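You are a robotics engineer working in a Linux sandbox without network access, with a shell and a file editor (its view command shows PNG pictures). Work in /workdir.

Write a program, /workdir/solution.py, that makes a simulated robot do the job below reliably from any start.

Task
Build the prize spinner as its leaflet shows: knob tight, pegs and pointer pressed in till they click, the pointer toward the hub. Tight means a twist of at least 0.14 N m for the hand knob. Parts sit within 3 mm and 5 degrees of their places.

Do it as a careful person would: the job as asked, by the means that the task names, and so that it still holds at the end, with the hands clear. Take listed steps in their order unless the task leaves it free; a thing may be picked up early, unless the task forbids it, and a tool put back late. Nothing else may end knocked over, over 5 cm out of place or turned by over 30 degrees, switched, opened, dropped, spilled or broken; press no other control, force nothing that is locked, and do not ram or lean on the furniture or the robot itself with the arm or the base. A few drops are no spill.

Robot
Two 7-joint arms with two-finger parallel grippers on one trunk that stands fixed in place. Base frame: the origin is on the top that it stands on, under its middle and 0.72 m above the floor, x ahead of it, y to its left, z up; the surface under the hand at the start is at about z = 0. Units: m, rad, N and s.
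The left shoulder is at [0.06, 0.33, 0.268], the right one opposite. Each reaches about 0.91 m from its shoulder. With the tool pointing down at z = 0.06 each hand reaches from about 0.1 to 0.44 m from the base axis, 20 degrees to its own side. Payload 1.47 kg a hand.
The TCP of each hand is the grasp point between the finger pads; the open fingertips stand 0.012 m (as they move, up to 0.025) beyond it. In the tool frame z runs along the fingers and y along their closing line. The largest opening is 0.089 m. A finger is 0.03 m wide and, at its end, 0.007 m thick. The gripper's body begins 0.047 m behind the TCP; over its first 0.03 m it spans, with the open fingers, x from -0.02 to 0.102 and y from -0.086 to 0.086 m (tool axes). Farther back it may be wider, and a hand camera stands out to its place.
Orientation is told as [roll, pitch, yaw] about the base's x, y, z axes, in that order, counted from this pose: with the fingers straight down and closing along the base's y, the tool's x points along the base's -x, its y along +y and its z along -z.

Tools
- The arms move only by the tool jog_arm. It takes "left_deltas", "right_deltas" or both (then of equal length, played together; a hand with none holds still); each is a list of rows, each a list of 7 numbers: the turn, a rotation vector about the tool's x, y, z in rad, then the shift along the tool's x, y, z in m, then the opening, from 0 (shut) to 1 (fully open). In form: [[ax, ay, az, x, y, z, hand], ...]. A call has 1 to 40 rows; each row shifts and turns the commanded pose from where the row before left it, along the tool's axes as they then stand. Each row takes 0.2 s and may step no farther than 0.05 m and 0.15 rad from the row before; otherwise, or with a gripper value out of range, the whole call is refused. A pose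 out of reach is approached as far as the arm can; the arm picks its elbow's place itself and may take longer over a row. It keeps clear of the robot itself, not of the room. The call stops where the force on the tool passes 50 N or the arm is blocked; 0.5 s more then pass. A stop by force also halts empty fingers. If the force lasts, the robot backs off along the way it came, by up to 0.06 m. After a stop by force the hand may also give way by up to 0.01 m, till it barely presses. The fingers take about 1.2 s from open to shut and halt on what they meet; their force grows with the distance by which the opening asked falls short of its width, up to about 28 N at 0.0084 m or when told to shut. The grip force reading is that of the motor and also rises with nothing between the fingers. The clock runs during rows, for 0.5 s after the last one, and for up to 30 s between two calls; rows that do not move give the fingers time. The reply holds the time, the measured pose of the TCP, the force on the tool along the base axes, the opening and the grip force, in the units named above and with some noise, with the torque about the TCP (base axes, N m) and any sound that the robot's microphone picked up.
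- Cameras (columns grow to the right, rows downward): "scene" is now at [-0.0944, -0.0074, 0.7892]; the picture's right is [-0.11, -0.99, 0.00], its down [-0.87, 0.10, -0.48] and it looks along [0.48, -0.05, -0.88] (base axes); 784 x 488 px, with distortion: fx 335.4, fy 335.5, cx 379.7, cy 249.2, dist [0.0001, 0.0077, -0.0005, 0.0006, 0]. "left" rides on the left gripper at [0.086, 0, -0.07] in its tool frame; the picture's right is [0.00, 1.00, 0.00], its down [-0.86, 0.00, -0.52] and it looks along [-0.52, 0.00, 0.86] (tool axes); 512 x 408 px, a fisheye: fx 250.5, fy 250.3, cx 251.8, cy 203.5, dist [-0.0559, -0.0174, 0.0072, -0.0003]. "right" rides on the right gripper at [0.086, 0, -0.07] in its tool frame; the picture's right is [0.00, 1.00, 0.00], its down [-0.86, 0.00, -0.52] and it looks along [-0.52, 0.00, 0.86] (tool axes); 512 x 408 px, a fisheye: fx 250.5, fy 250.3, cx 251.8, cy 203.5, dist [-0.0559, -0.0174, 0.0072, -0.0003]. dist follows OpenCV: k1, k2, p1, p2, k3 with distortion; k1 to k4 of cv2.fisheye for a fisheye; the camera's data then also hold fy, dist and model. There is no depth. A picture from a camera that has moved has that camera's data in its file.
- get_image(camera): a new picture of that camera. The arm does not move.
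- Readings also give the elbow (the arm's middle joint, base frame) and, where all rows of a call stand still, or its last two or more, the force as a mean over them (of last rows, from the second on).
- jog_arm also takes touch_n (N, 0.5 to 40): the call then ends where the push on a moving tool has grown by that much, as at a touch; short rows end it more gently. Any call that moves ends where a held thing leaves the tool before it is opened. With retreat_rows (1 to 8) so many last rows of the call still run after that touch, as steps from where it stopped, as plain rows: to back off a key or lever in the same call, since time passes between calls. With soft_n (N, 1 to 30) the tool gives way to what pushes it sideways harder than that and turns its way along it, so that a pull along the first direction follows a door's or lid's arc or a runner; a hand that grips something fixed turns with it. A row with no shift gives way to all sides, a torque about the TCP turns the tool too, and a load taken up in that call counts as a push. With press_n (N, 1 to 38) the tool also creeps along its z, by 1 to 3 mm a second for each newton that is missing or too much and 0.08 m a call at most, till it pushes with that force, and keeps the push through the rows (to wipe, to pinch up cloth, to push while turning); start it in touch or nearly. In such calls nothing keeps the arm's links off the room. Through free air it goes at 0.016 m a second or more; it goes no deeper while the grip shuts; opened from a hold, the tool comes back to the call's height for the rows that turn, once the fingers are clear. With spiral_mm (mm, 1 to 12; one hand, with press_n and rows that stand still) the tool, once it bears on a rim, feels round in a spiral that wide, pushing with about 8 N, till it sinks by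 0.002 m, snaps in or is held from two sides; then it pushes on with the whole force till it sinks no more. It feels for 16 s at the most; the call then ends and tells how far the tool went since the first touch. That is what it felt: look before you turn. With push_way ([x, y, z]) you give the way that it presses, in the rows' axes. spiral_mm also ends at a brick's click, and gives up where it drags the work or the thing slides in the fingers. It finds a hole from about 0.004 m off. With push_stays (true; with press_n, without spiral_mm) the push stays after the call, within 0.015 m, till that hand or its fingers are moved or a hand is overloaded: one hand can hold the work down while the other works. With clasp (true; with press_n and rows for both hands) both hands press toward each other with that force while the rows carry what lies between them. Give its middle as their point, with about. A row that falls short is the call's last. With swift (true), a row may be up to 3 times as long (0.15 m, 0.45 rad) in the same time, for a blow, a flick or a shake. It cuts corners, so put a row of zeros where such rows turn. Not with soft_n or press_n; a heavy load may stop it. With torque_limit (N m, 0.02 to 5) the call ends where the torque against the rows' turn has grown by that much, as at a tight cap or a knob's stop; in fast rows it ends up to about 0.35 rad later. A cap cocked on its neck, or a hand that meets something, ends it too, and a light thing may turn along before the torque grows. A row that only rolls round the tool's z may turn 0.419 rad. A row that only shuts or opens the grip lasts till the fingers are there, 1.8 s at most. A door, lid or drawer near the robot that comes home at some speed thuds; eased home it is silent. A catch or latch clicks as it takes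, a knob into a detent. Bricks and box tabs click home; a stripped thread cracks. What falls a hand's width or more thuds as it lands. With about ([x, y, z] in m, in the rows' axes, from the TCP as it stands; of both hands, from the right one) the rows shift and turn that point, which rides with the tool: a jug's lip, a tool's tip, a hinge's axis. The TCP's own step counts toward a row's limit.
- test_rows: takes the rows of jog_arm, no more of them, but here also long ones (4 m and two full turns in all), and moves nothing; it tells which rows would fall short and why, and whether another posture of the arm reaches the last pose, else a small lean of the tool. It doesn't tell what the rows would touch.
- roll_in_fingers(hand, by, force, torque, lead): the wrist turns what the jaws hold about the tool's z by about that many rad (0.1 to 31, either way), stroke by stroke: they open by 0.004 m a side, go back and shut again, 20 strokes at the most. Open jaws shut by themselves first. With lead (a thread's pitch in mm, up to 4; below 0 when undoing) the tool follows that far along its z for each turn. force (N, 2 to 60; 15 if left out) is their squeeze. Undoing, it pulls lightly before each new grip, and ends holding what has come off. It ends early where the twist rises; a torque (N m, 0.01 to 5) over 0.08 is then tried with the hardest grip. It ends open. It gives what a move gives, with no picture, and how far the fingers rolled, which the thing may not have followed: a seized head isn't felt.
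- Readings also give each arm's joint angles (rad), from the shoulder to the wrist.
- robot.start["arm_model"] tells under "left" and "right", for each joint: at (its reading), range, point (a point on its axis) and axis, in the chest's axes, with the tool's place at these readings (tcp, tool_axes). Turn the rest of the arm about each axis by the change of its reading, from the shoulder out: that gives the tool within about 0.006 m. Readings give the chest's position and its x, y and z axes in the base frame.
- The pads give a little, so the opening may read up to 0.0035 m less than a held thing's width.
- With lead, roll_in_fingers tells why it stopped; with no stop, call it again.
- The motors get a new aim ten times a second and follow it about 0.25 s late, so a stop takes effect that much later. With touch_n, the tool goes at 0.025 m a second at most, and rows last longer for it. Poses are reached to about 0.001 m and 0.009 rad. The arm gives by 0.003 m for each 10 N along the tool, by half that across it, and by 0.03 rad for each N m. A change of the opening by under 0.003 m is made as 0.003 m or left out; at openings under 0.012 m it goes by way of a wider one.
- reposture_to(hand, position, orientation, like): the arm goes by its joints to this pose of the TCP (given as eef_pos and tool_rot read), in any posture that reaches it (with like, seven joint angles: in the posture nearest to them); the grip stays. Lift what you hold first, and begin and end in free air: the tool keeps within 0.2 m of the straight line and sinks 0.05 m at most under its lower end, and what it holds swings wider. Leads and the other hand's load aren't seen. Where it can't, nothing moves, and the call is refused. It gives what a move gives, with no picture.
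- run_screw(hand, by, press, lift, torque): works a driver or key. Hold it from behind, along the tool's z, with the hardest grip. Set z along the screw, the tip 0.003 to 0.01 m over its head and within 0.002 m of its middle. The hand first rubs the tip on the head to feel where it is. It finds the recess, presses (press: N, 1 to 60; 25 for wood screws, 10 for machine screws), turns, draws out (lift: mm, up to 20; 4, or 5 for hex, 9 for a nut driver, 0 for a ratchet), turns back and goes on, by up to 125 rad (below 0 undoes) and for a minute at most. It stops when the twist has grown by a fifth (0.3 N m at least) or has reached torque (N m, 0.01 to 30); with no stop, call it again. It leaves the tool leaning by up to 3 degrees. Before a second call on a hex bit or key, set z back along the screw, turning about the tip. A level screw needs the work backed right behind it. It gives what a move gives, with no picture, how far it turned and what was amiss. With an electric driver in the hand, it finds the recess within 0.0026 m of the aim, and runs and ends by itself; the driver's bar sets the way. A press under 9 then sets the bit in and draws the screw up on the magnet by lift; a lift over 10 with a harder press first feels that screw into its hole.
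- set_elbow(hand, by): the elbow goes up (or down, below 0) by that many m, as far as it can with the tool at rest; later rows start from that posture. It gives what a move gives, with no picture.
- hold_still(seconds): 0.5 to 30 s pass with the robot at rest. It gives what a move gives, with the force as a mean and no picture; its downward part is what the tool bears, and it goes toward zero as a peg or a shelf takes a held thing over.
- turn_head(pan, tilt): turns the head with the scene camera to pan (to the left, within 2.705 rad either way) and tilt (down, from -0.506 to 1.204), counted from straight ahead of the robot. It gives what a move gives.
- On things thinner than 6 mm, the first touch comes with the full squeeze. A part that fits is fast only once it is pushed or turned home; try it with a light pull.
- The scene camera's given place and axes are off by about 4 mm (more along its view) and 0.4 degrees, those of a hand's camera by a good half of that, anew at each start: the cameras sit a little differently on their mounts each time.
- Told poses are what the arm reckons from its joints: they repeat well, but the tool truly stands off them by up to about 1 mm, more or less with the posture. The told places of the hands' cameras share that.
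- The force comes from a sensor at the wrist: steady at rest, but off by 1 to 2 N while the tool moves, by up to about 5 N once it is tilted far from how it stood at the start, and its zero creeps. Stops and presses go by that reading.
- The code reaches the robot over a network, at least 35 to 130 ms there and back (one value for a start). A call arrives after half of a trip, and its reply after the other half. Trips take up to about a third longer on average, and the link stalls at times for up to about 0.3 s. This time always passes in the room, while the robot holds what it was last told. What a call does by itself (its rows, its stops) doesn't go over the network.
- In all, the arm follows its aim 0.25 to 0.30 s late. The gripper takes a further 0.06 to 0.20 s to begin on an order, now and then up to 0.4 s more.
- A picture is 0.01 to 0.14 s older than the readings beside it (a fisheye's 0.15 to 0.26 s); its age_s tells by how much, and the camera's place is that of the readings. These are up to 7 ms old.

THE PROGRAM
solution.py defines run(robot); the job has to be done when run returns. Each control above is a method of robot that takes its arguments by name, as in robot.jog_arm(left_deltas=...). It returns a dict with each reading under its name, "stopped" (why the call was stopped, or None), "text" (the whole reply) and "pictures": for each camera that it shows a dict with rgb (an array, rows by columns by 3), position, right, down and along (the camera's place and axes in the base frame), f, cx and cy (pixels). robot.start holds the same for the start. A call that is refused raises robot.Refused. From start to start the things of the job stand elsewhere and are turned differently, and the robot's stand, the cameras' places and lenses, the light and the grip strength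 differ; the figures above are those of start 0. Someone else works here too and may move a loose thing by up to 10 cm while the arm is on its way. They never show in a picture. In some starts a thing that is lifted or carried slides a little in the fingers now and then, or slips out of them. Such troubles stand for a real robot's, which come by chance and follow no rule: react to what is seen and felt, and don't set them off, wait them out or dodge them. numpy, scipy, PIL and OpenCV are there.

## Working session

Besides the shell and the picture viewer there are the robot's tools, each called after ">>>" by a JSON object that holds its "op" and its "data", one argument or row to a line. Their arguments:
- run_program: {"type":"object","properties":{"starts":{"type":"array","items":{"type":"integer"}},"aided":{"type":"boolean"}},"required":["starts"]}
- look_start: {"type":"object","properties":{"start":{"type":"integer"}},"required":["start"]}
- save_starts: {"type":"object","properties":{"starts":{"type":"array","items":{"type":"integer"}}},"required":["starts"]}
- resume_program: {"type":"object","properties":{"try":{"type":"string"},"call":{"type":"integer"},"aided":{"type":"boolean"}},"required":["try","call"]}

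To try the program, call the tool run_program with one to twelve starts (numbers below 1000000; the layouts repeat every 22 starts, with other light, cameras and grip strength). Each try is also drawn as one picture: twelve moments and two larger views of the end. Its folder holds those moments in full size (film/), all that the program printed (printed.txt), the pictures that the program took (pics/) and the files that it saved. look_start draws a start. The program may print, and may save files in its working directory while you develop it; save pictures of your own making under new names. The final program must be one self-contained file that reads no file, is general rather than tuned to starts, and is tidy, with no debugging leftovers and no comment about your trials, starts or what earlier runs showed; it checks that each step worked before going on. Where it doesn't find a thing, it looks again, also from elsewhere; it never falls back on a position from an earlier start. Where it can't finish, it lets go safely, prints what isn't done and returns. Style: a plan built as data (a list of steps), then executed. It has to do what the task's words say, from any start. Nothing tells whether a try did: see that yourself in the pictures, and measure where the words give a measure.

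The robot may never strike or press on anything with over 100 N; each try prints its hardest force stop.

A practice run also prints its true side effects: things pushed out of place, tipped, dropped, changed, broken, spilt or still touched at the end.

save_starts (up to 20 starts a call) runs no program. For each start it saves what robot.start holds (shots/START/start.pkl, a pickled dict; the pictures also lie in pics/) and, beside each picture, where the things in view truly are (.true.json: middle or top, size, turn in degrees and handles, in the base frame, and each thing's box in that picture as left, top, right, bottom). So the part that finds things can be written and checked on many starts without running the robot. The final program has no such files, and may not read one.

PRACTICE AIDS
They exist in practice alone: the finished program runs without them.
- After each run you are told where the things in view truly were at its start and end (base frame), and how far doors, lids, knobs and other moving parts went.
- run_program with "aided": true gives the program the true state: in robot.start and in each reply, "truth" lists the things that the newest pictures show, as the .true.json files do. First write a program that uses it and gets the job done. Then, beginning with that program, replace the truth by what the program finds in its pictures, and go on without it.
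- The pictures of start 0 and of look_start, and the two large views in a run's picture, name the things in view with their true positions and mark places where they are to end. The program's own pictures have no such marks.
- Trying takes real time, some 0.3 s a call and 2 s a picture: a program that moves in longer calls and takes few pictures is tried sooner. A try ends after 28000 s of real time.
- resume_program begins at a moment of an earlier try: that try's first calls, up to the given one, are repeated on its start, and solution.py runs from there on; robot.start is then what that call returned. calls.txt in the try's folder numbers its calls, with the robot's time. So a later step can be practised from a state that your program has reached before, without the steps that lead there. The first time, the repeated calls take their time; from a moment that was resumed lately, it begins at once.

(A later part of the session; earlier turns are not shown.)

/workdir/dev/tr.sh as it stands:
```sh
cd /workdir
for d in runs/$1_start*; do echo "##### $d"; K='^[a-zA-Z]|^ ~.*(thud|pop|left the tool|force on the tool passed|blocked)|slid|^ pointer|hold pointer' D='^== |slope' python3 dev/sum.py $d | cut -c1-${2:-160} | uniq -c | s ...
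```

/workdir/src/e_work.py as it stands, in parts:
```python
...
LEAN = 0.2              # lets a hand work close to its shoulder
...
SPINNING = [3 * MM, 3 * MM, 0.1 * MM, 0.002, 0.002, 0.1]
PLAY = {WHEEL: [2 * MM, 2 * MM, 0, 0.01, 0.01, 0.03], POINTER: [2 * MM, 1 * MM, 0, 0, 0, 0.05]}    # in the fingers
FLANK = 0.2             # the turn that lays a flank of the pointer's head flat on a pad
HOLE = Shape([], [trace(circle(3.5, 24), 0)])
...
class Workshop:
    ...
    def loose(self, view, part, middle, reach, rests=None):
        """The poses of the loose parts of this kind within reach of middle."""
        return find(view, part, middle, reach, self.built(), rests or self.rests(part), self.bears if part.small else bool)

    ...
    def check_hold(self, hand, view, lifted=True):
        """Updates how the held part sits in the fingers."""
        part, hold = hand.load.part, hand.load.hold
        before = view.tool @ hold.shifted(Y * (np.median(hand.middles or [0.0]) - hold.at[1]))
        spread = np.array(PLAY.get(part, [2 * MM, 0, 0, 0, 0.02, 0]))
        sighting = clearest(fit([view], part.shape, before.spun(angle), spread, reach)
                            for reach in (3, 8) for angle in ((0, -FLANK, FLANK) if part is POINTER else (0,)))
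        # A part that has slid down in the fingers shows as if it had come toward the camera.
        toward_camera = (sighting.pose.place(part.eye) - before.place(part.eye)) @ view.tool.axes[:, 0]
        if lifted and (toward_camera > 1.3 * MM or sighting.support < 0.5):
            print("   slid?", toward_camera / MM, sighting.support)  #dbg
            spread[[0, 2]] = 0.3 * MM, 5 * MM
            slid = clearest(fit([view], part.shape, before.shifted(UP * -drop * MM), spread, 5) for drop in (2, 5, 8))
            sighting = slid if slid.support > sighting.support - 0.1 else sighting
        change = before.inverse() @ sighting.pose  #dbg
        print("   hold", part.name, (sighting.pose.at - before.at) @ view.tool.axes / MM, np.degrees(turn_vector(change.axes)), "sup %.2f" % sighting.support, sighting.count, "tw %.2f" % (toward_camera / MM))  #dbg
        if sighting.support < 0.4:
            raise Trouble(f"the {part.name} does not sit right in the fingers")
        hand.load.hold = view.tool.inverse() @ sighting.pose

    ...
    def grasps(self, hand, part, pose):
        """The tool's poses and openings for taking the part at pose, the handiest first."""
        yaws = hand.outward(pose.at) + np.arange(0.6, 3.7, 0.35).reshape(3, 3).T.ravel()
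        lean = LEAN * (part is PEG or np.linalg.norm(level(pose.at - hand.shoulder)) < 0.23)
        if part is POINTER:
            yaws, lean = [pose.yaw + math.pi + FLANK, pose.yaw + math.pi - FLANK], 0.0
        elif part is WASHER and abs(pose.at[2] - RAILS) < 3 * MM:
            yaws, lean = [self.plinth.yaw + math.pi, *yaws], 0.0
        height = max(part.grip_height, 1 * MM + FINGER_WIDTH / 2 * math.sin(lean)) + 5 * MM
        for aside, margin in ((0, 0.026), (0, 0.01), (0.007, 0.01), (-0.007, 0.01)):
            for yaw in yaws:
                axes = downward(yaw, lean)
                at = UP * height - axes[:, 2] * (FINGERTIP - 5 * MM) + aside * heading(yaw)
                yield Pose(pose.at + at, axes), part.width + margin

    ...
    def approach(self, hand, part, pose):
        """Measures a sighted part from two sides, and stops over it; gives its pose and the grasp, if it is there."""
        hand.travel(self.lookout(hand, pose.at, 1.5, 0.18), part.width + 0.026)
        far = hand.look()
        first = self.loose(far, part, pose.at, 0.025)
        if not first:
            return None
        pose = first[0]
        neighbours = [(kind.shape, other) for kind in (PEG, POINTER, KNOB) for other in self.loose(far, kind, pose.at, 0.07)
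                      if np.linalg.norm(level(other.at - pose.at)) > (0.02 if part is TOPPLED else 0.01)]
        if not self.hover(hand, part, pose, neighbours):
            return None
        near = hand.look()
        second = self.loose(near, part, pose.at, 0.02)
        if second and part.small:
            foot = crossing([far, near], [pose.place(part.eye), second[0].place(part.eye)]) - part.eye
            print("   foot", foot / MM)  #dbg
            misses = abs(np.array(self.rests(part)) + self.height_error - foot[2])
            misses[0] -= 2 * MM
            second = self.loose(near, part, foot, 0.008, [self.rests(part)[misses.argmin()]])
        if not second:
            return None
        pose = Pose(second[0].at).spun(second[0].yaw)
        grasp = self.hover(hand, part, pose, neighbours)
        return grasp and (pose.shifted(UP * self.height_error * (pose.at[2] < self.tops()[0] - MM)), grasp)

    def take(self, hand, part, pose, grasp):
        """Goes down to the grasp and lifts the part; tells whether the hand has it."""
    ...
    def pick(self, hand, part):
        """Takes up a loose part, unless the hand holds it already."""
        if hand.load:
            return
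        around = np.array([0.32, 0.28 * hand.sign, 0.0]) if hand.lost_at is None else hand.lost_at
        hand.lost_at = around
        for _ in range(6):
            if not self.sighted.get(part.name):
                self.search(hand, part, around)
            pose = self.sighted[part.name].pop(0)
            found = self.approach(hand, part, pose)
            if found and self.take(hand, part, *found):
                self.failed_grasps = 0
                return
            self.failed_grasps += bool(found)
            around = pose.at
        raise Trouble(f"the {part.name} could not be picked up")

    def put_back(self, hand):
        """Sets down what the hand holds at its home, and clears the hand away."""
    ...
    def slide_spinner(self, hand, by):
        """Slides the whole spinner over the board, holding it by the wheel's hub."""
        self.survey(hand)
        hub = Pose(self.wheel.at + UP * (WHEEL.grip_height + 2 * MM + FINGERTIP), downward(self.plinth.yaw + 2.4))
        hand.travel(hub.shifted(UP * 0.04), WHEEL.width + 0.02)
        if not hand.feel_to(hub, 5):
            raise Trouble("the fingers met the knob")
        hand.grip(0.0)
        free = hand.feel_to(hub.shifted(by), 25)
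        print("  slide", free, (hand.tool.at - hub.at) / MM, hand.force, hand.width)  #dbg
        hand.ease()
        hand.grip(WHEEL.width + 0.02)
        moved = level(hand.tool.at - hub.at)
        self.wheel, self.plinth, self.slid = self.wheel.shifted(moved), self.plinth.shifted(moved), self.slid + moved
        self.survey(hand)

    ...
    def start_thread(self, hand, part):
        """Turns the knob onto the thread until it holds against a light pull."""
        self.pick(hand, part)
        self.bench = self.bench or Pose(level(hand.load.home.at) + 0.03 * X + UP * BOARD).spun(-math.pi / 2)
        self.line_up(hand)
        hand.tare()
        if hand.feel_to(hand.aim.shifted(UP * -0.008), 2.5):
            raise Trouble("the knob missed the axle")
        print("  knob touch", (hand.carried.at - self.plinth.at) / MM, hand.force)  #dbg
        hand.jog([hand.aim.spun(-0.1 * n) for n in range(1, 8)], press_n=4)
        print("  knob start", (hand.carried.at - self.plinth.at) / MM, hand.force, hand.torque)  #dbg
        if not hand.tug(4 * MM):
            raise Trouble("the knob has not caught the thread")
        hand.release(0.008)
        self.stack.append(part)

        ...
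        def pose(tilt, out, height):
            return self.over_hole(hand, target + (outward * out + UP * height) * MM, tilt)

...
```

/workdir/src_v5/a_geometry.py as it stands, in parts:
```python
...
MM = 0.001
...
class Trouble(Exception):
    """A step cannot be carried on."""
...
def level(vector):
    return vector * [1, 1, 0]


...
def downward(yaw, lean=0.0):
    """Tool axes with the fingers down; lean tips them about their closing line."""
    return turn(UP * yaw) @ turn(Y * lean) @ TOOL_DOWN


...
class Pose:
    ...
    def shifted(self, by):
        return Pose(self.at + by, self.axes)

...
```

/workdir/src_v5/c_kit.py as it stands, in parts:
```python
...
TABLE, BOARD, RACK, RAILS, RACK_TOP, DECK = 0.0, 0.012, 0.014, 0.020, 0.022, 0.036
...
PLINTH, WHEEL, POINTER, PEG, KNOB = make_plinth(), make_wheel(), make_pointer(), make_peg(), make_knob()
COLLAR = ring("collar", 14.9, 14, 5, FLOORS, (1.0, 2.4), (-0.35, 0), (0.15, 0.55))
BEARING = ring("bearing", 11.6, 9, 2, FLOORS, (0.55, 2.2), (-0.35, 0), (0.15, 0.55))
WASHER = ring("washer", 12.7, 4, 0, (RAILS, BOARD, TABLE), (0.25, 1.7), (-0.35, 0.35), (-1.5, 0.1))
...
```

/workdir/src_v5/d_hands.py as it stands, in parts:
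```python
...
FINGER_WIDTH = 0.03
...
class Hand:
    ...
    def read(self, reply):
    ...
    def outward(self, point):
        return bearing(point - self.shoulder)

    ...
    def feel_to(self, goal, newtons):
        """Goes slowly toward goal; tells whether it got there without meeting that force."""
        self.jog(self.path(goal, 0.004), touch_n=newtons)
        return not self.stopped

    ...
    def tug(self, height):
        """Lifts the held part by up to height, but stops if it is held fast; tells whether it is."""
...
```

```bash
cd /workdir; cp -r src src_v6; python3 - <<'E'
import re
p='src/e_work.py'; s=open(p).read()
def rep(a,b):
    global s
    assert s.count(a)==1,(s.count(a),a)
    s=s.replace(a,b)
rep('''PLAY = {WHEEL: [2 * MM, 2 * MM, 0, 0.01, 0.01, 0.03], POINTER: [2 * MM, 1 * MM, 0, 0, 0, 0.05]}    # in the fingers
''','''PLAY = {WHEEL: [2 * MM, 2 * MM, 0, 0.01, 0.01, 0.03], POINTER: [2 * MM, 1 * MM, 0, 0, 0, 0.05],
        KNOB: [2 * MM, 0, 0, 0, 0, 0]}      # how a part may sit in the fingers
''')
rep('''        if lifted and (toward_camera > 1.3 * MM or sighting.support < 0.5):''',
'''        if lifted and (toward_camera > (1.3 if part in (PEG, POINTER) else 0.7) * MM or sighting.support < 0.5):''')
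rep('''        if not hand.tug(4 * MM):
            raise Trouble("the knob has not caught the thread")''','''        if not hand.tug(4 * MM):
            self.put_back(hand)
            raise Trouble("the knob has not caught the thread")''')
rep('''        yaws = hand.outward(pose.at) + np.arange(0.6, 3.7, 0.35).reshape(3, 3).T.ravel()
        lean = LEAN * (part is PEG or np.linalg.norm(level(pose.at - hand.shoulder)) < 0.23)
        if part is POINTER:
            yaws, lean = [pose.yaw + math.pi + FLANK, pose.yaw + math.pi - FLANK], 0.0
        elif part is WASHER and abs(pose.at[2] - RAILS) < 3 * MM:
            yaws, lean = [self.plinth.yaw + math.pi, *yaws], 0.0
        height = max(part.grip_height, 1 * MM + FINGER_WIDTH / 2 * math.sin(lean)) + 5 * MM
        for aside, margin in ((0, 0.026), (0, 0.01), (0.007, 0.01), (-0.007, 0.01)):
            for yaw in yaws:
                axes = downward(yaw, lean)
''','''        cramped = np.linalg.norm(level(pose.at - hand.shoulder)) < 0.23
        twists = (0.6, 2.7, 0.95, 3.05, 2.35, 3.4) if cramped else (0.6, 1.65, 2.7, 0.95, 2.0, 3.05, 1.3, 2.35, 3.4)
        attitudes = [(hand.outward(pose.at) + twist, math.copysign(LEAN, math.cos(twist)) if cramped else LEAN * (part is PEG))
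                     for twist in twists]
        if part is POINTER:
            attitudes = [(pose.yaw + math.pi + FLANK, 0.0), (pose.yaw + math.pi - FLANK, 0.0)]
        elif part is WASHER and abs(pose.at[2] - RAILS) < 3 * MM:
            attitudes.insert(0, (self.plinth.yaw + math.pi, 0.0))
        for aside, margin in ((0, 0.026), (0, 0.01), (0.007, 0.01), (-0.007, 0.01)):
            for yaw, lean in attitudes:
                axes = downward(yaw, lean)
                height = max(part.grip_height, 1 * MM + FINGER_WIDTH / 2 * abs(math.sin(lean))) + 5 * MM
''')
rep('''for kind in (PEG, POINTER, KNOB) for other in self.loose(far, kind, pose.at, 0.07)
                      if np.linalg''','''for kind in (PEG, POINTER, KNOB, COLLAR, BEARING)
                      for other in self.loose(far, kind, pose.at, 0.07)
                      if np.linalg''')
rep('''            found = self.approach(hand, part, pose)
            if found and self.take(hand, part, *found):
''','''            try:
                found = self.approach(hand, part, pose)
            except Trouble:
                self.failed_grasps += 1
                raise
            if found and self.take(hand, part, *found):
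''')
rep('''        free = hand.feel_to(hub.shifted(by), 25)
        print("  slide", free, (hand''','''        hand.feel_to(hub.shifted(by), 25)
        print("  slide", hand.stopped, (hand''')
open(p,'w').write(s)
E
sh dev/build.sh
```

```text
1723 solution.py
```

>>> {"op": "run_program", "data": {
  "starts": [26,27,28,29,30,31,32,33,34,35,36,37]
}}

```text
start 26: the program ran to its end; ended at 1043 s after 624 calls; force stops 0; side effects: none; picture: runs/052_start26/film.png
truly, at the start (base frame, m): spinner plinth middle [0.322, -0.085, 0.055], turned -90.0 degrees; axle collar middle [0.246, 0.32, 0.019], turned -90.0 degrees; thrust bearing middle [0.246, 0.245, 0.017], turned -90.0 degrees; thick washer middle [0.388, -0.403, 0.022], turned -90.0 degrees; painted wheel middle [0.419, 0.268, 0.026], turned -90.0 degrees; wheel peg middle [0.242, -0.23, 0.029], turned 0.0 degrees; wheel peg middle [0.243, -0.288, 0.029], turned 0.0 degrees; wheel peg middle [0.243, -0.346, 0.029], turned 0.0 degrees; wheel peg middle [0.243, -0.404, 0.029], turned 0.0 degrees; wheel peg middle [0.302, -0.23, 0.029], turned 0.0 degrees; wheel peg middle [0.303, -0.288, 0.029], turned 0.0 degrees; wheel peg middle [0.303, -0.346, 0.029], turned 0.0 degrees; wheel peg middle [0.303, -0.404, 0.029], turned 0.0 degrees; hand knob middle [0.388, -0.325, 0.023], turned 0.0 degrees; wheel pointer middle [0.386, -0.245, 0.046], turned -90.0 degrees; spinner board middle [0.362, -0.035, 0.013], turned -90.0 degrees
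truly, at the end (base frame, m): spinner plinth middle [0.322, -0.085, 0.055], turned -90.0 degrees; thick washer middle [0.297, -0.085, 0.088], turned -146.0 degrees; painted wheel middle [0.297, -0.085, 0.072], turned -89.0 degrees; wheel peg middle [0.266, -0.011, 0.076], turned -139.0 degrees; wheel peg middle [0.223, -0.117, 0.076], turned -23.0 degrees; wheel peg middle [0.329, -0.159, 0.076], turned 91.0 degrees; wheel peg middle [0.372, -0.115, 0.075], turned 145.0 degrees; wheel peg middle [0.371, -0.054, 0.075], turned 156.0 degrees; wheel peg middle [0.222, -0.055, 0.076], turned -66.0 degrees; wheel peg middle [0.267, -0.16, 0.076], turned 34.0 degrees; wheel peg middle [0.327, -0.01, 0.076], turned -128.0 degrees; hand knob middle [0.297, -0.085, 0.102], turned 97.0 degrees; wheel pointer middle [0.403, -0.085, 0.056], turned -89.0 degrees; spinner board middle [0.362, -0.035, 0.013], turned -90.0 degrees; leaflet middle [0.632, -0.27, 0.133], turned -90.0 degrees; leaflet middle [0.632, 0.17, 0.133], turned -90.0 degrees

start 27: the program ran to its end; ended at 941 s after 542 calls; force stops 0; side effects: none; picture: runs/052_start27/film.png
truly, at the start (base frame, m): spinner plinth middle [0.302, -0.073, 0.055], turned -88.0 degrees; axle collar middle [0.21, 0.328, 0.019], turned -88.0 degrees; thrust bearing middle [0.213, 0.253, 0.017], turned -88.0 degrees; thick washer middle [0.38, -0.388, 0.022], turned -88.0 degrees; painted wheel middle [0.385, 0.283, 0.026], turned -88.0 degrees; wheel peg middle [0.228, -0.222, 0.029], turned 2.0 degrees; wheel peg middle [0.231, -0.28, 0.029], turned 2.0 degrees; wheel peg middle [0.233, -0.338, 0.029], turned 2.0 degrees; wheel peg middle [0.236, -0.396, 0.029], turned 2.0 degrees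; wheel peg middle [0.288, -0.219, 0.029], turned 2.0 degrees; wheel peg middle [0.291, -0.277, 0.029], turned 2.0 degrees; wheel peg middle [0.293, -0.335, 0.029], turned 2.0 degrees; wheel peg middle [0.296, -0.393, 0.029], turned 2.0 degrees; hand knob middle [0.377, -0.31, 0.023], turned 2.0 degrees; wheel pointer middle [0.372, -0.231, 0.046], turned -88.0 degrees; spinner board middle [0.34, -0.022, 0.013], turned -88.0 degrees
truly, at the end (base frame, m): spinner plinth middle [0.297, -0.075, 0.055], turned -88.0 degrees; thick washer middle [0.272, -0.076, 0.088], turned -158.0 degrees; painted wheel middle [0.272, -0.076, 0.072], turned -90.0 degrees; wheel peg middle [0.197, -0.045, 0.075], turned -92.0 degrees; wheel peg middle [0.241, -0.15, 0.075], turned 23.0 degrees; wheel peg middle [0.198, -0.107, 0.076], turned -5.0 degrees; wheel peg middle [0.346, -0.106, 0.075], turned 146.0 degrees; wheel peg middle [0.346, -0.045, 0.075], turned 147.0 degrees; wheel peg middle [0.241, -0.002, 0.075], turned -110.0 degrees; wheel peg middle [0.303, -0.15, 0.075], turned 82.0 degrees; wheel peg middle [0.302, -0.001, 0.076], turned -127.0 degrees; hand knob middle [0.272, -0.076, 0.102], turned 97.0 degrees; wheel pointer middle [0.378, -0.072, 0.057], turned -86.0 degrees; spinner board middle [0.34, -0.022, 0.013], turned -88.0 degrees; leaflet middle [0.632, 0.22, 0.133], turned -90.0 degrees; leaflet middle [0.632, -0.22, 0.133], turned -90.0 degrees

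start 28: the program ran to its end; ended at 1829 s after 988 calls; force stops 0; side effects: none; picture: runs/052_start28/film.png
truly, at the start (base frame, m): spinner plinth middle [0.318, -0.094, 0.055], turned -90.0 degrees; axle collar middle [0.24, 0.31, 0.019], turned -90.0 degrees; thrust bearing middle [0.241, 0.235, 0.017], turned -90.0 degrees; thick washer middle [0.384, -0.412, 0.022], turned -90.0 degrees; painted wheel middle [0.414, 0.259, 0.026], turned -90.0 degrees; wheel peg middle [0.238, -0.24, 0.029], turned 0.0 degrees; wheel peg middle [0.239, -0.298, 0.029], turned 0.0 degrees; wheel peg middle [0.239, -0.356, 0.029], turned 0.0 degrees; wheel peg middle [0.239, -0.414, 0.029], turned 0.0 degrees; wheel peg middle [0.298, -0.24, 0.029], turned 0.0 degrees; wheel peg middle [0.299, -0.298, 0.029], turned 0.0 degrees; wheel peg middle [0.299, -0.356, 0.029], turned 0.0 degrees; wheel peg middle [0.299, -0.414, 0.029], turned 0.0 degrees; hand knob middle [0.384, -0.334, 0.023], turned 0.0 degrees; wheel pointer middle [0.382, -0.254, 0.046], turned -90.0 degrees; spinner board middle [0.357, -0.044, 0.013], turned -90.0 degrees
truly, at the end (base frame, m): spinner plinth middle [0.317, -0.094, 0.055], turned -90.0 degrees; thick washer middle [0.292, -0.094, 0.088], turned -135.0 degrees; painted wheel middle [0.292, -0.094, 0.072], turned -90.0 degrees; wheel peg middle [0.218, -0.063, 0.075], turned -85.0 degrees; wheel peg middle [0.262, -0.168, 0.075], turned 24.0 degrees; wheel peg middle [0.262, -0.02, 0.075], turned -82.0 degrees; wheel peg middle [0.366, -0.125, 0.076], turned 175.0 degrees; wheel peg middle [0.323, -0.02, 0.076], turned -161.0 degrees; wheel peg middle [0.323, -0.168, 0.075], turned 69.0 degrees; wheel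 peg middle [0.218, -0.125, 0.075], turned 8.0 degrees; wheel peg middle [0.366, -0.063, 0.075], turned -143.0 degrees; hand knob middle [0.292, -0.094, 0.102], turned 96.0 degrees; wheel pointer middle [0.398, -0.094, 0.056], turned -91.0 degrees; spinner board middle [0.358, -0.044, 0.013], turned -90.0 degrees; leaflet middle [0.632, -0.27, 0.133], turned -90.0 degrees; leaflet middle [0.632, 0.17, 0.133], turned -90.0 degrees

start 29: the program ran to its end; ended at 934 s after 535 calls; force stops 0; side effects: none; picture: runs/052_start29/film.png
truly, at the start (base frame, m): spinner plinth middle [0.305, -0.073, 0.055], turned -92.0 degrees; axle collar middle [0.241, 0.334, 0.019], turned -92.0 degrees; thrust bearing middle [0.239, 0.259, 0.017], turned -92.0 degrees; thick washer middle [0.361, -0.392, 0.022], turned -92.0 degrees; painted wheel middle [0.412, 0.277, 0.026], turned -92.0 degrees; wheel peg middle [0.221, -0.216, 0.029], turned -2.0 degrees; wheel peg middle [0.22, -0.274, 0.029], turned -2.0 degrees; wheel peg middle [0.218, -0.332, 0.029], turned -2.0 degrees; wheel peg middle [0.216, -0.39, 0.029], turned -2.0 degrees; wheel peg middle [0.281, -0.217, 0.029], turned -2.0 degrees; wheel peg middle [0.28, -0.275, 0.029], turned -2.0 degrees; wheel peg middle [0.278, -0.333, 0.029], turned -2.0 degrees; wheel peg middle [0.276, -0.391, 0.029], turned -2.0 degrees; hand knob middle [0.363, -0.314, 0.023], turned -2.0 degrees; wheel pointer middle [0.364, -0.234, 0.046], turned -92.0 degrees; spinner board middle [0.346, -0.024, 0.013], turned -92.0 degrees
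truly, at the end (base frame, m): spinner plinth middle [0.305, -0.073, 0.055], turned -92.0 degrees; thick washer middle [0.28, -0.072, 0.088], turned -143.0 degrees; painted wheel middle [0.28, -0.072, 0.072], turned -91.0 degrees; wheel peg middle [0.312, 0.002, 0.076], turned 174.0 degrees; wheel peg middle [0.205, -0.102, 0.076], turned -23.0 degrees; wheel peg middle [0.206, -0.04, 0.075], turned -67.0 degrees; wheel peg middle [0.354, -0.104, 0.075], turned 141.0 degrees; wheel peg middle [0.354, -0.043, 0.076], turned 128.0 degrees; wheel peg middle [0.248, -0.146, 0.076], turned 18.0 degrees; wheel peg middle [0.309, -0.147, 0.075], turned 70.0 degrees; wheel peg middle [0.25, 0.003, 0.076], turned -84.0 degrees; hand knob middle [0.28, -0.072, 0.102], turned 88.0 degrees; wheel pointer middle [0.386, -0.076, 0.056], turned -92.0 degrees; spinner board middle [0.346, -0.024, 0.013], turned -92.0 degrees; leaflet middle [0.632, 0.22, 0.133], turned -90.0 degrees; leaflet middle [0.632, -0.22, 0.133], turned -90.0 degrees

start 30: the program ran to its end; ended at 1269 s after 725 calls; force stops 0; side effects: none; picture: runs/052_start30/film.png
truly, at the start (base frame, m): spinner plinth middle [0.31, -0.084, 0.055], turned -90.0 degrees; axle collar middle [0.233, 0.32, 0.019], turned -90.0 degrees; thrust bearing middle [0.233, 0.245, 0.017], turned -90.0 degrees; thick washer middle [0.376, -0.402, 0.022], turned -90.0 degrees; painted wheel middle [0.406, 0.269, 0.026], turned -90.0 degrees; wheel peg middle [0.23, -0.23, 0.029], turned 0.0 degrees; wheel peg middle [0.231, -0.288, 0.029], turned 0.0 degrees; wheel peg middle [0.231, -0.346, 0.029], turned 0.0 degrees; wheel peg middle [0.231, -0.404, 0.029], turned 0.0 degrees; wheel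 peg middle [0.29, -0.23, 0.029], turned 0.0 degrees; wheel peg middle [0.291, -0.288, 0.029], turned 0.0 degrees; wheel peg middle [0.291, -0.346, 0.029], turned 0.0 degrees; wheel peg middle [0.291, -0.404, 0.029], turned 0.0 degrees; hand knob middle [0.376, -0.324, 0.023], turned 0.0 degrees; wheel pointer middle [0.374, -0.244, 0.046], turned -90.0 degrees; spinner board middle [0.35, -0.034, 0.013], turned -90.0 degrees
truly, at the end (base frame, m): spinner plinth middle [0.31, -0.085, 0.055], turned -90.0 degrees; thick washer middle [0.285, -0.085, 0.088], turned -147.0 degrees; painted wheel middle [0.285, -0.085, 0.072], turned -91.0 degrees; wheel peg middle [0.317, -0.011, 0.076], turned 174.0 degrees; wheel peg middle [0.253, -0.159, 0.076], turned 20.0 degrees; wheel peg middle [0.21, -0.114, 0.076], turned 2.0 degrees; wheel peg middle [0.359, -0.117, 0.076], turned 144.0 degrees; wheel peg middle [0.36, -0.055, 0.075], turned 154.0 degrees; wheel peg middle [0.211, -0.053, 0.075], turned -68.0 degrees; wheel peg middle [0.314, -0.16, 0.076], turned 81.0 degrees; wheel peg middle [0.255, -0.01, 0.075], turned -84.0 degrees; hand knob middle [0.285, -0.085, 0.102], turned 95.0 degrees; wheel pointer middle [0.391, -0.085, 0.056], turned -91.0 degrees; spinner board middle [0.35, -0.034, 0.013], turned -90.0 degrees; leaflet middle [0.63, -0.285, 0.133], turned -90.0 degrees; leaflet middle [0.632, 0.17, 0.133], turned -90.0 degrees

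start 31: the program ran to its end; ended at 972 s after 530 calls; force stops 0; side effects: none; picture: runs/052_start31/film.png
truly, at the start (base frame, m): spinner plinth middle [0.314, -0.082, 0.055], turned -90.0 degrees; axle collar middle [0.237, 0.323, 0.019], turned -90.0 degrees; thrust bearing middle [0.237, 0.248, 0.017], turned -90.0 degrees; thick washer middle [0.381, -0.4, 0.022], turned -90.0 degrees; painted wheel middle [0.41, 0.272, 0.026], turned -90.0 degrees; wheel peg middle [0.235, -0.227, 0.029], turned 0.0 degrees; wheel peg middle [0.236, -0.285, 0.029], turned 0.0 degrees; wheel peg middle [0.236, -0.343, 0.029], turned 0.0 degrees; wheel peg middle [0.236, -0.401, 0.029], turned 0.0 degrees; wheel peg middle [0.295, -0.227, 0.029], turned 0.0 degrees; wheel peg middle [0.296, -0.285, 0.029], turned 0.0 degrees; wheel peg middle [0.296, -0.343, 0.029], turned 0.0 degrees; wheel peg middle [0.296, -0.401, 0.029], turned 0.0 degrees; hand knob middle [0.381, -0.322, 0.023], turned 0.0 degrees; wheel pointer middle [0.379, -0.242, 0.046], turned -90.0 degrees; spinner board middle [0.354, -0.032, 0.013], turned -90.0 degrees
truly, at the end (base frame, m): spinner plinth middle [0.314, -0.083, 0.055], turned -90.0 degrees; thick washer middle [0.289, -0.083, 0.088], turned -145.0 degrees; painted wheel middle [0.289, -0.082, 0.072], turned -91.0 degrees; wheel peg middle [0.32, -0.008, 0.076], turned 175.0 degrees; wheel peg middle [0.215, -0.051, 0.075], turned -67.0 degrees; wheel peg middle [0.215, -0.112, 0.075], turned -6.0 degrees; wheel peg middle [0.363, -0.114, 0.076], turned 145.0 degrees; wheel peg middle [0.364, -0.052, 0.076], turned 156.0 degrees; wheel peg middle [0.258, -0.156, 0.075], turned 23.0 degrees; wheel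 peg middle [0.319, -0.157, 0.076], turned 80.0 degrees; wheel peg middle [0.259, -0.008, 0.076], turned -83.0 degrees; hand knob middle [0.289, -0.083, 0.102], turned 96.0 degrees; wheel pointer middle [0.395, -0.082, 0.056], turned -93.0 degrees; spinner board middle [0.354, -0.032, 0.013], turned -90.0 degrees; leaflet middle [0.632, -0.27, 0.133], turned -90.0 degrees; leaflet middle [0.632, 0.17, 0.133], turned -90.0 degrees

start 32: the program ran to its end; ended at 923 s after 529 calls; force stops 0; side effects: none; picture: runs/052_start32/film.png
truly, at the start (base frame, m): spinner plinth middle [0.317, -0.091, 0.055], turned -91.0 degrees; axle collar middle [0.25, 0.315, 0.019], turned -91.0 degrees; thrust bearing middle [0.248, 0.24, 0.017], turned -91.0 degrees; thick washer middle [0.375, -0.41, 0.022], turned -91.0 degrees; painted wheel middle [0.421, 0.26, 0.026], turned -91.0 degrees; wheel peg middle [0.234, -0.235, 0.029], turned -1.0 degrees; wheel peg middle [0.233, -0.293, 0.029], turned -1.0 degrees; wheel peg middle [0.231, -0.351, 0.029], turned -1.0 degrees; wheel peg middle [0.23, -0.409, 0.029], turned -1.0 degrees; wheel peg middle [0.294, -0.236, 0.029], turned -1.0 degrees; wheel peg middle [0.293, -0.294, 0.029], turned -1.0 degrees; wheel peg middle [0.291, -0.352, 0.029], turned -1.0 degrees; wheel peg middle [0.29, -0.41, 0.029], turned -1.0 degrees; hand knob middle [0.377, -0.332, 0.023], turned -1.0 degrees; wheel pointer middle [0.377, -0.252, 0.046], turned -91.0 degrees; spinner board middle [0.358, -0.042, 0.013], turned -91.0 degrees
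truly, at the end (base frame, m): spinner plinth middle [0.315, -0.092, 0.055], turned -91.0 degrees; thick washer middle [0.29, -0.091, 0.088], turned -148.0 degrees; painted wheel middle [0.29, -0.091, 0.072], turned -93.0 degrees; wheel peg middle [0.325, -0.018, 0.076], turned 175.0 degrees; wheel peg middle [0.215, -0.119, 0.075], turned -26.0 degrees; wheel peg middle [0.217, -0.057, 0.076], turned -52.0 degrees; wheel peg middle [0.363, -0.125, 0.075], turned 143.0 degrees; wheel peg middle [0.366, -0.064, 0.076], turned 152.0 degrees; wheel peg middle [0.318, -0.167, 0.075], turned 66.0 degrees; wheel peg middle [0.256, -0.164, 0.076], turned 35.0 degrees; wheel peg middle [0.263, -0.016, 0.076], turned -84.0 degrees; hand knob middle [0.29, -0.092, 0.102], turned 97.0 degrees; wheel pointer middle [0.397, -0.093, 0.056], turned -90.0 degrees; spinner board middle [0.358, -0.042, 0.013], turned -91.0 degrees; leaflet middle [0.632, -0.27, 0.133], turned -90.0 degrees; leaflet middle [0.632, 0.17, 0.133], turned -90.0 degrees

start 33: the program ran to its end; ended at 986 s after 563 calls; force stops 0; side effects: none; picture: runs/052_start33/film.png
truly, at the start (base frame, m): spinner plinth middle [0.309, -0.078, 0.055], turned -87.0 degrees; axle collar middle [0.213, 0.323, 0.019], turned -87.0 degrees; thrust bearing middle [0.216, 0.248, 0.017], turned -87.0 degrees; thick washer middle [0.39, -0.392, 0.022], turned -87.0 degrees; painted wheel middle [0.388, 0.28, 0.026], turned -87.0 degrees; wheel peg middle [0.236, -0.227, 0.029], turned 3.0 degrees; wheel peg middle [0.239, -0.285, 0.029], turned 3.0 degrees; wheel peg middle [0.242, -0.343, 0.029], turned 3.0 degrees; wheel peg middle [0.245, -0.4, 0.029], turned 3.0 degrees; wheel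 peg middle [0.296, -0.224, 0.029], turned 3.0 degrees; wheel peg middle [0.299, -0.282, 0.029], turned 3.0 degrees; wheel peg middle [0.302, -0.339, 0.029], turned 3.0 degrees; wheel peg middle [0.305, -0.397, 0.029], turned 3.0 degrees; hand knob middle [0.386, -0.314, 0.023], turned 3.0 degrees; wheel pointer middle [0.38, -0.234, 0.046], turned -87.0 degrees; spinner board middle [0.346, -0.026, 0.013], turned -87.0 degrees
truly, at the end (base frame, m): spinner plinth middle [0.309, -0.078, 0.055], turned -87.0 degrees; thick washer middle [0.284, -0.079, 0.088], turned -143.0 degrees; painted wheel middle [0.284, -0.079, 0.072], turned -88.0 degrees; wheel peg middle [0.312, -0.004, 0.076], turned -177.0 degrees; wheel peg middle [0.211, -0.113, 0.075], turned -19.0 degrees; wheel peg middle [0.208, -0.051, 0.076], turned -42.0 degrees; wheel peg middle [0.36, -0.107, 0.075], turned 148.0 degrees; wheel peg middle [0.357, -0.045, 0.076], turned 156.0 degrees; wheel peg middle [0.256, -0.155, 0.075], turned 28.0 degrees; wheel peg middle [0.318, -0.152, 0.076], turned 92.0 degrees; wheel peg middle [0.25, -0.006, 0.076], turned -79.0 degrees; hand knob middle [0.284, -0.08, 0.102], turned 100.0 degrees; wheel pointer middle [0.39, -0.074, 0.056], turned -86.0 degrees; spinner board middle [0.346, -0.026, 0.013], turned -87.0 degrees; leaflet middle [0.632, 0.22, 0.133], turned -90.0 degrees; leaflet middle [0.632, -0.22, 0.133], turned -90.0 degrees

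start 34: the program ran to its end; ended at 1096 s after 615 calls; force stops 0; side effects: none; picture: runs/052_start34/film.png
truly, at the start (base frame, m): spinner plinth middle [0.297, -0.074, 0.055], turned -89.0 degrees; axle collar middle [0.215, 0.33, 0.019], turned -89.0 degrees; thrust bearing middle [0.216, 0.255, 0.017], turned -89.0 degrees; thick washer middle [0.368, -0.391, 0.022], turned -89.0 degrees; painted wheel middle [0.389, 0.281, 0.026], turned -89.0 degrees; wheel peg middle [0.22, -0.22, 0.029], turned 1.0 degrees; wheel peg middle [0.221, -0.278, 0.029], turned 1.0 degrees; wheel peg middle [0.222, -0.336, 0.029], turned 1.0 degrees; wheel peg middle [0.223, -0.394, 0.029], turned 1.0 degrees; wheel peg middle [0.28, -0.219, 0.029], turned 1.0 degrees; wheel peg middle [0.281, -0.277, 0.029], turned 1.0 degrees; wheel peg middle [0.282, -0.335, 0.029], turned 1.0 degrees; wheel peg middle [0.283, -0.393, 0.029], turned 1.0 degrees; hand knob middle [0.366, -0.313, 0.023], turned 1.0 degrees; wheel pointer middle [0.363, -0.233, 0.046], turned -89.0 degrees; leaflet middle [0.625, -0.342, 0.133], turned -90.0 degrees
truly, at the end (base frame, m): spinner plinth middle [0.298, -0.075, 0.055], turned -89.0 degrees; thick washer middle [0.273, -0.075, 0.088], turned -142.0 degrees; painted wheel middle [0.273, -0.075, 0.072], turned -89.0 degrees; wheel peg middle [0.241, -0.001, 0.076], turned -140.0 degrees; wheel peg middle [0.198, -0.045, 0.076], turned -67.0 degrees; wheel peg middle [0.199, -0.107, 0.075], turned -8.0 degrees; wheel peg middle [0.348, -0.104, 0.075], turned 145.0 degrees; wheel peg middle [0.347, -0.043, 0.075], turned 144.0 degrees; wheel peg middle [0.243, -0.149, 0.075], turned 24.0 degrees; wheel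 peg middle [0.305, -0.148, 0.076], turned 81.0 degrees; wheel peg middle [0.302, 0.0, 0.075], turned -126.0 degrees; hand knob middle [0.273, -0.075, 0.102], turned 99.0 degrees; wheel pointer middle [0.379, -0.074, 0.056], turned -87.0 degrees; spinner board middle [0.336, -0.024, 0.013], turned -89.0 degrees; leaflet middle [0.625, -0.342, 0.133], turned -90.0 degrees; leaflet middle [0.632, 0.17, 0.133], turned -90.0 degrees

start 35: the program ran to its end; ended at 984 s after 533 calls; force stops 0; side effects: none; picture: runs/052_start35/film.png
truly, at the start (base frame, m): spinner plinth middle [0.318, -0.079, 0.055], turned -91.0 degrees; axle collar middle [0.249, 0.327, 0.019], turned -91.0 degrees; thrust bearing middle [0.248, 0.252, 0.017], turned -91.0 degrees; thick washer middle [0.379, -0.398, 0.022], turned -91.0 degrees; painted wheel middle [0.421, 0.273, 0.026], turned -91.0 degrees; wheel peg middle [0.236, -0.223, 0.029], turned -1.0 degrees; wheel peg middle [0.236, -0.281, 0.029], turned -1.0 degrees; wheel peg middle [0.235, -0.339, 0.029], turned -1.0 degrees; wheel peg middle [0.234, -0.397, 0.029], turned -1.0 degrees; wheel peg middle [0.296, -0.223, 0.029], turned -1.0 degrees; wheel peg middle [0.296, -0.281, 0.029], turned -1.0 degrees; wheel peg middle [0.295, -0.339, 0.029], turned -1.0 degrees; wheel peg middle [0.294, -0.397, 0.029], turned -1.0 degrees; hand knob middle [0.38, -0.32, 0.023], turned -1.0 degrees; wheel pointer middle [0.38, -0.24, 0.046], turned -91.0 degrees; leaflet middle [0.632, 0.17, 0.133], turned -90.0 degrees
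truly, at the end (base frame, m): spinner plinth middle [0.318, -0.08, 0.055], turned -91.0 degrees; thick washer middle [0.293, -0.079, 0.088], turned -146.0 degrees; painted wheel middle [0.293, -0.079, 0.072], turned -91.0 degrees; wheel peg middle [0.368, -0.05, 0.075], turned 129.0 degrees; wheel peg middle [0.219, -0.109, 0.075], turned -26.0 degrees; wheel peg middle [0.261, -0.153, 0.075], turned 26.0 degrees; wheel peg middle [0.367, -0.111, 0.076], turned 142.0 degrees; wheel peg middle [0.325, -0.005, 0.075], turned -167.0 degrees; wheel peg middle [0.219, -0.047, 0.075], turned -69.0 degrees; wheel peg middle [0.323, -0.154, 0.075], turned 78.0 degrees; wheel peg middle [0.264, -0.004, 0.076], turned -85.0 degrees; hand knob middle [0.293, -0.08, 0.102], turned 94.0 degrees; wheel pointer middle [0.399, -0.081, 0.056], turned -89.0 degrees; spinner board middle [0.359, -0.03, 0.013], turned -91.0 degrees; leaflet middle [0.632, -0.27, 0.133], turned -90.0 degrees; leaflet middle [0.632, 0.17, 0.133], turned -90.0 degrees

start 36: the program ran to its end; ended at 1064 s after 608 calls; force stops 0; side effects: none; picture: runs/052_start36/film.png
truly, at the start (base frame, m): spinner plinth middle [0.313, -0.085, 0.055], turned -90.0 degrees; axle collar middle [0.235, 0.319, 0.019], turned -90.0 degrees; thrust bearing middle [0.236, 0.244, 0.017], turned -90.0 degrees; thick washer middle [0.381, -0.403, 0.022], turned -90.0 degrees; painted wheel middle [0.408, 0.268, 0.026], turned -90.0 degrees; wheel peg middle [0.235, -0.231, 0.029], turned 0.0 degrees; wheel peg middle [0.235, -0.289, 0.029], turned 0.0 degrees; wheel peg middle [0.236, -0.347, 0.029], turned 0.0 degrees; wheel peg middle [0.236, -0.405, 0.029], turned 0.0 degrees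; wheel peg middle [0.295, -0.231, 0.029], turned 0.0 degrees; wheel peg middle [0.295, -0.289, 0.029], turned 0.0 degrees; wheel peg middle [0.296, -0.347, 0.029], turned 0.0 degrees; wheel peg middle [0.296, -0.405, 0.029], turned 0.0 degrees; hand knob middle [0.38, -0.325, 0.023], turned 0.0 degrees; wheel pointer middle [0.378, -0.245, 0.046], turned -90.0 degrees; spinner board middle [0.353, -0.035, 0.013], turned -90.0 degrees
truly, at the end (base frame, m): spinner plinth middle [0.313, -0.086, 0.055], turned -90.0 degrees; thick washer middle [0.288, -0.086, 0.088], turned -150.0 degrees; painted wheel middle [0.288, -0.086, 0.072], turned -90.0 degrees; wheel peg middle [0.258, -0.011, 0.075], turned -138.0 degrees; wheel peg middle [0.214, -0.116, 0.075], turned -21.0 degrees; wheel peg middle [0.214, -0.055, 0.075], turned -48.0 degrees; wheel peg middle [0.363, -0.117, 0.076], turned 144.0 degrees; wheel peg middle [0.319, -0.011, 0.075], turned -166.0 degrees; wheel peg middle [0.319, -0.16, 0.076], turned 70.0 degrees; wheel peg middle [0.258, -0.16, 0.076], turned 38.0 degrees; wheel peg middle [0.363, -0.055, 0.075], turned -172.0 degrees; hand knob middle [0.288, -0.086, 0.102], turned 96.0 degrees; wheel pointer middle [0.395, -0.086, 0.056], turned -88.0 degrees; spinner board middle [0.353, -0.035, 0.013], turned -90.0 degrees; leaflet middle [0.632, 0.22, 0.133], turned -90.0 degrees; leaflet middle [0.634, -0.247, 0.133], turned -90.0 degrees

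start 37: the program ran to its end; ended at 1338 s after 725 calls; force stops 0; side effects: none; picture: runs/052_start37/film.png
truly, at the start (base frame, m): spinner plinth middle [0.3, -0.087, 0.055], turned -91.0 degrees; axle collar middle [0.234, 0.32, 0.019], turned -91.0 degrees; thrust bearing middle [0.233, 0.245, 0.017], turned -91.0 degrees; thick washer middle [0.358, -0.406, 0.022], turned -91.0 degrees; painted wheel middle [0.406, 0.264, 0.026], turned -91.0 degrees; wheel peg middle [0.217, -0.23, 0.029], turned -1.0 degrees; wheel peg middle [0.216, -0.288, 0.029], turned -1.0 degrees; wheel peg middle [0.215, -0.346, 0.029], turned -1.0 degrees; wheel peg middle [0.213, -0.404, 0.029], turned -1.0 degrees; wheel peg middle [0.277, -0.231, 0.029], turned -1.0 degrees; wheel peg middle [0.276, -0.289, 0.029], turned -1.0 degrees; wheel peg middle [0.275, -0.347, 0.029], turned -1.0 degrees; wheel peg middle [0.273, -0.405, 0.029], turned -1.0 degrees; hand knob middle [0.36, -0.328, 0.023], turned -1.0 degrees; wheel pointer middle [0.36, -0.248, 0.046], turned -91.0 degrees; spinner board middle [0.342, -0.038, 0.013], turned -91.0 degrees
truly, at the end (base frame, m): spinner plinth middle [0.3, -0.087, 0.055], turned -91.0 degrees; thick washer middle [0.275, -0.087, 0.088], turned -147.0 degrees; painted wheel middle [0.275, -0.086, 0.072], turned -92.0 degrees; wheel peg middle [0.242, -0.159, 0.075], turned -8.0 degrees; wheel peg middle [0.2, -0.115, 0.076], turned -25.0 degrees; wheel peg middle [0.35, -0.058, 0.076], turned 170.0 degrees; wheel peg middle [0.348, -0.12, 0.075], turned 145.0 degrees; wheel peg middle [0.247, -0.011, 0.076], turned -129.0 degrees; wheel peg middle [0.202, -0.053, 0.075], turned -70.0 degrees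; wheel peg middle [0.303, -0.162, 0.076], turned 74.0 degrees; wheel peg middle [0.308, -0.013, 0.075], turned -130.0 degrees; hand knob middle [0.275, -0.087, 0.102], turned 97.0 degrees; wheel pointer middle [0.381, -0.089, 0.056], turned -91.0 degrees; spinner board middle [0.342, -0.038, 0.013], turned -91.0 degrees; leaflet middle [0.632, -0.27, 0.133], turned -90.0 degrees; leaflet middle [0.632, 0.17, 0.133], turned -90.0 degrees
```

```bash
cd /workdir; sh dev/tr.sh 052 170 30
```

```text
##### runs/052_start26
 hold pointer [0.30 0.05 0.00] [-0. -0. 0.37] sup 0.75 108 tw 0.31
 pointer [0.17 0.79 0.] 0.98 103
The spinner is built.
##### runs/052_start27
   > <slid? 1.26 0.48>
 hold pointer [-0.47 0.80 3.41] [-0. 0. 4.76] sup 0.50 110 tw 1.27
 ~ 509 jog_arm ['stopped in row 1 (right hand): the held thing left the tool; the commanded pose is now the measured one']
press in the pointer: the right arm was stopped: stopped in row 1 (right hand): the held thing left the tool; the commanded pose is now the measured one
 pointer [-5.28 -0.84 0.] 0.95 93
The spinner is built.
##### runs/052_start28
 ~ 412 jog_arm ['heard: thud', 'stopped in row 9 (right hand): the held thing left the tool; the commanded pose is now the measured one']
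press in peg 7: the peg slipped out of the fingers
 ~ 519 jog_arm ['heard: thud', 'stopped in row 11 (right hand): the held thing left the tool; the commanded pose is now the measured one']
press in peg 8: the peg slipped out of the fingers
look for a toppled peg: the toppled peg is nowhere to be seen
 ~ 670 jog_arm ['heard: thud', 'stopped in row 4 (right hand): the held thing left the tool; the commanded pose is now the measured one']
press in peg 8: the peg slipped out of the fingers
look for a toppled peg: the toppled peg could not be picked up
 hold pointer [0.34 0.64 -0.00] [0. 0. 2.58] sup 0.73 110 tw 0.35
 pointer [-1.34 0.50 0.] 0.92 93
The spinner is built.
##### runs/052_start29
   > <slid? 1.31 0.75>
 hold pointer [-0.11 0.39 1.52] [0. 0. 1.78] sup 0.72 114 tw 1.31
 pointer [0.08 0.55 0.] 0.92 92
The spinner is built.
##### runs/052_start30
press in peg 8: the peg could not be picked up
look for a toppled peg: the toppled peg could not be picked up
 hold pointer [0.65 0.44 -0.00] [-0.02 -0.03 2.04] sup 0.81 111 tw 0.63
 pointer [-0.04 -0.23 0.] 0.90 92
The spinner is built.
##### runs/052_start31
 hold pointer [0.29 0.74 -0.00] [0.01 0.04 4.86] sup 0.74 115 tw 0.35
 pointer [-0.45 0.20 0.] 0.91 93
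The spinner is built.
##### runs/052_start32
 hold pointer [0.37 0.12 0.00] [0. 0. 0.78] sup 0.75 108 tw 0.38
 pointer [-0.16 0.02 0.] 0.95 103
The spinner is built.
##### runs/052_start33
 hold pointer [0.57 0.31 0.00] [-0. -0. 2.12] sup 0.79 107 tw 0.58
 pointer [-0.36 0.41 0.] 0.96 103
The spinner is built.
##### runs/052_start34
   > <slid? 0.75 0.69>
 hold pointer [-0.73 0.29 -0.00] [0.02 -0.02 -0.91] sup 0.67 105 tw -0.77
 pointer [-0.74 0.54 0.] 0.95 103
The spinner is built.
##### runs/052_start35
 hold pointer [0.58 0.33 -0.00] [0.01 -0.03 1.03] sup 0.77 109 tw 0.55
 pointer [-0.47 0.50 0.] 0.94 94
The spinner is built.
##### runs/052_start36
 hold pointer [-0.47 0.35 -0.00] [0. -0. 0.76] sup 0.76 113 tw -0.48
 pointer [0.06 0.75 0.] 0.94 93
The spinner is built.
##### runs/052_start37
press in peg 8: the peg is nowhere to be seen
look for a toppled peg: the toppled peg could not be picked up
 hold pointer [0.49 0.28 0.00] [-0. -0. 0.56] sup 0.75 113 tw 0.49
 pointer [-0.33 -0.06 0.] 0.92 92
The spinner is built.
```

```bash
cd /workdir; grep -v '^$' runs/052_start27/printed.txt | sed -n '/== press in the pointer/,$p' | cut -c1-200 | head -60; echo ------30; grep -v '^$' runs/052_start30/printed.txt | sed -n '/== press in peg 8/,/== turn the wheel on after peg 8/p' | grep -v 'push z\|survey' | cut -c1-220 | head -90
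```

```text
== press in the pointer (call 479, look 90, t 860)
    found pointer [(378.4, -230.3, 14.0, 0.93)]
    found pointer [(379.1, -230.6, 14.0, 0.93)]
    found pointer [(379.1, -230.6, 14.0, 0.93)]
   grasp: 8 free 0
    found pointer [(379.3, -230.7, 14.0, 0.91)]
   foot [ 379.1668 -230.6508   13.9454]
    found pointer [(379.3, -230.7, 14.0, 0.91)]
   grasp: 8 free 0
  gripped 0.0216 [0.0974 0.2312 0.4   ]
   centred by -0.17504484401087428
   slid? 1.2664633767103064 0.486055850982666
   hold pointer [-0.4792  0.8001  3.4131] [-0.      0.      4.7672] sup 0.50 110 tw 1.27
   tenon [ 0.0338 -0.1252 -0.0006] 0.5851588249206543
  socket [277.7514 -76.1695  36.4062] 2.964084248011832 1.0 28
     tap 0 [ 0.2 -0.4 -0.9] -0.1
     tap 0 [ 0.2 -0.2 -2.4] 0.1
     tap 0 [ 0.4 -0.1 -3.5] -0.1
     push z 31.89 F 0.0 side [-0.1 -0.2] f [0.4 0.4]
     push z 29.59 F 0.3 side [ 0.1 -0.1] f [0.3 0.3]
     push z 28.89 F 1.0 side [ 0.3 -0.1] f [-0.2  0.3]
     push z 28.79 F 4.7 side [0.5 0. ] f [-1.1 -0.4]
     push z 28.69 F 8.5 side [0.65 0.12] f [-1.5 -0.2]
   ~ 509 jog_arm ['stopped in row 1 (right hand): the held thing left the tool; the commanded pose is now the measured one']
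press in the pointer: the right arm was stopped: stopped in row 1 (right hand): the held thing left the tool; the commanded pose is now the measured one
   follow [277.4296 -74.9191  59.4079] yaw 1.33 tilt 0.03 sup 0.93 123
   survey 0 True 0.44 0.88
   survey 1 True 0.42 0.95
   survey 2 True 0.58 0.88
   survey 3 True 0.39 0.95
   survey 4 True 0.52 0.98
   survey 5 True 0.55 0.98
   survey 6 True 0.51 1.00
   survey 7 True 0.43 0.98
   plinth yaw 2.75
     push z 90.80 F 1.5 side [ 0.15 -0.67] f [-0.2  0.6]
     push z 90.50 F 4.5 side [0.35 0.03] f [-1.   0.7]
     push z 90.70 F 9.0 side [1.   0.98] f [-1.9  0.4]
     push z 90.30 F 10.5 side [0.17 0.7 ] f [-1.2  0.8]
     push z 90.20 F 12.4 side [0.07 0.8 ] f [-1.5  1.1]
     push z 90.10 F 17.1 side [0.32 0.75] f [-2.7  1. ]
     push z 86.20 F 11.3 side [ 1.42 -1.25] f [1.4 1.4]
     push z 85.40 F 11.6 side [ 1.67 -0.75] f [2.6 0.9]
     push z 85.00 F 13.2 side [ 1.55 -0.3 ] f [5.5 1.1]
     push z 84.70 F 14.5 side [1.5 0.3] f [7.  1.4]
     push z 84.40 F 18.7 side [1.52 0.45] f [7.2 1.2]
     push z 84.21 F 19.9 side [1.57 0.69] f [8.3 1.3]
     push z 84.21 F 20.8 side [1.72 0.52] f [9.1 1.6]
     push z 84.01 F 23.0 side [2.05 0.87] f [12.1  2.5]
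     push z 83.52 F 23.4 side [1.95 0.39] f [14.6  2.8]
     push z 83.32 F 25.0 side [2.   0.34] f [15.7  2.2]
     push z 83.12 F 28.0 side [1.92 0.43] f [17.5  2.7]
     push z 83.02 F 29.5 side [2.05 0.28] f [18.8  2.3]
== look the spinner over (call 538, look 96, t 935)
   follow [272.2895 -76.1094  59.4001] yaw 0.60 tilt 0.01 sup 0.78 144
   survey 0 True 0.53 0.94
   survey 1 True 0.47 0.92
   survey 2 True 0.47 0.92
   survey 3 True 0.44 0.97
   survey 4 True 0.57 1.00
------30
== press in peg 8 (call 496, look 85, t 855)
    found peg [(212.3, -123.3, 69.2, 1.0)]
    found peg [(316.7, -16.3, 69.2, 1.0)]
    found peg [(216.9, -114.2, 69.2, 0.98)]
    found peg [(355.5, -62.0, 69.2, 0.96)]
    found peg [(214.2, -119.2, 69.2, 1.0)]
    found peg [(257.8, -15.5, 69.2, 1.0)]
press in peg 8: the peg could not be picked up
   follow [284.8549 -85.1319  60.1734] yaw -45.04 tilt 0.01 sup 0.96 134
   plinth yaw -0.13
    found toppled peg [(365.8, -241.5, 22.0, 0.61)]
    found toppled peg [(366.5, -231.2, 22.0, 0.6)]
    found toppled peg [(363.2, -246.2, 12.0, 0.64)]
    found toppled peg [(364.0, -245.8, 12.0, 0.63)]
    found toppled peg [(363.5, -245.7, 12.0, 0.72)]
    found toppled peg [(363.6, -246.1, 12.0, 0.65)]
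look for a toppled peg: the toppled peg could not be picked up
   follow [284.7014 -85.5254  60.1615] yaw -45.06 tilt 0.03 sup 0.92 134
   plinth yaw -0.17
    found peg [(231.0, -404.0, 14.0, 1.0)]
    found peg [(231.1, -404.0, 14.0, 1.0)]
    found peg [(231.1, -404.0, 14.0, 1.0)]
   grasp: 24 free 0
    found peg [(231.6, -404.2, 14.0, 1.0)]
   foot [ 231.1431 -404.2143   14.8943]
    found peg [(231.6, -404.2, 14.0, 1.0)]
   grasp: 24 free 0
  gripped 0.0118 [-0.1133  0.5247 -0.7073]
   centred by -0.16323242571542051
   hold peg [-0.5706 -0.0002 -0.1146] [ 0.     -0.1252 -0.    ] sup 0.78 56 tw -0.51
   follow [284.2101 -84.453   60.2103] yaw -44.95 tilt 0.02 sup 0.95 40
   rim [ 0.1162 -0.0931  0.0184] sup 1.00 24
  try 0 aim -0.38 at -0.20 out -0.64 F 1.9
   slope 0.53
   ~ 669 jog_arm ['heard: snap']
== turn the wheel on after peg 8 (call 671, look 162, t 1194)
```

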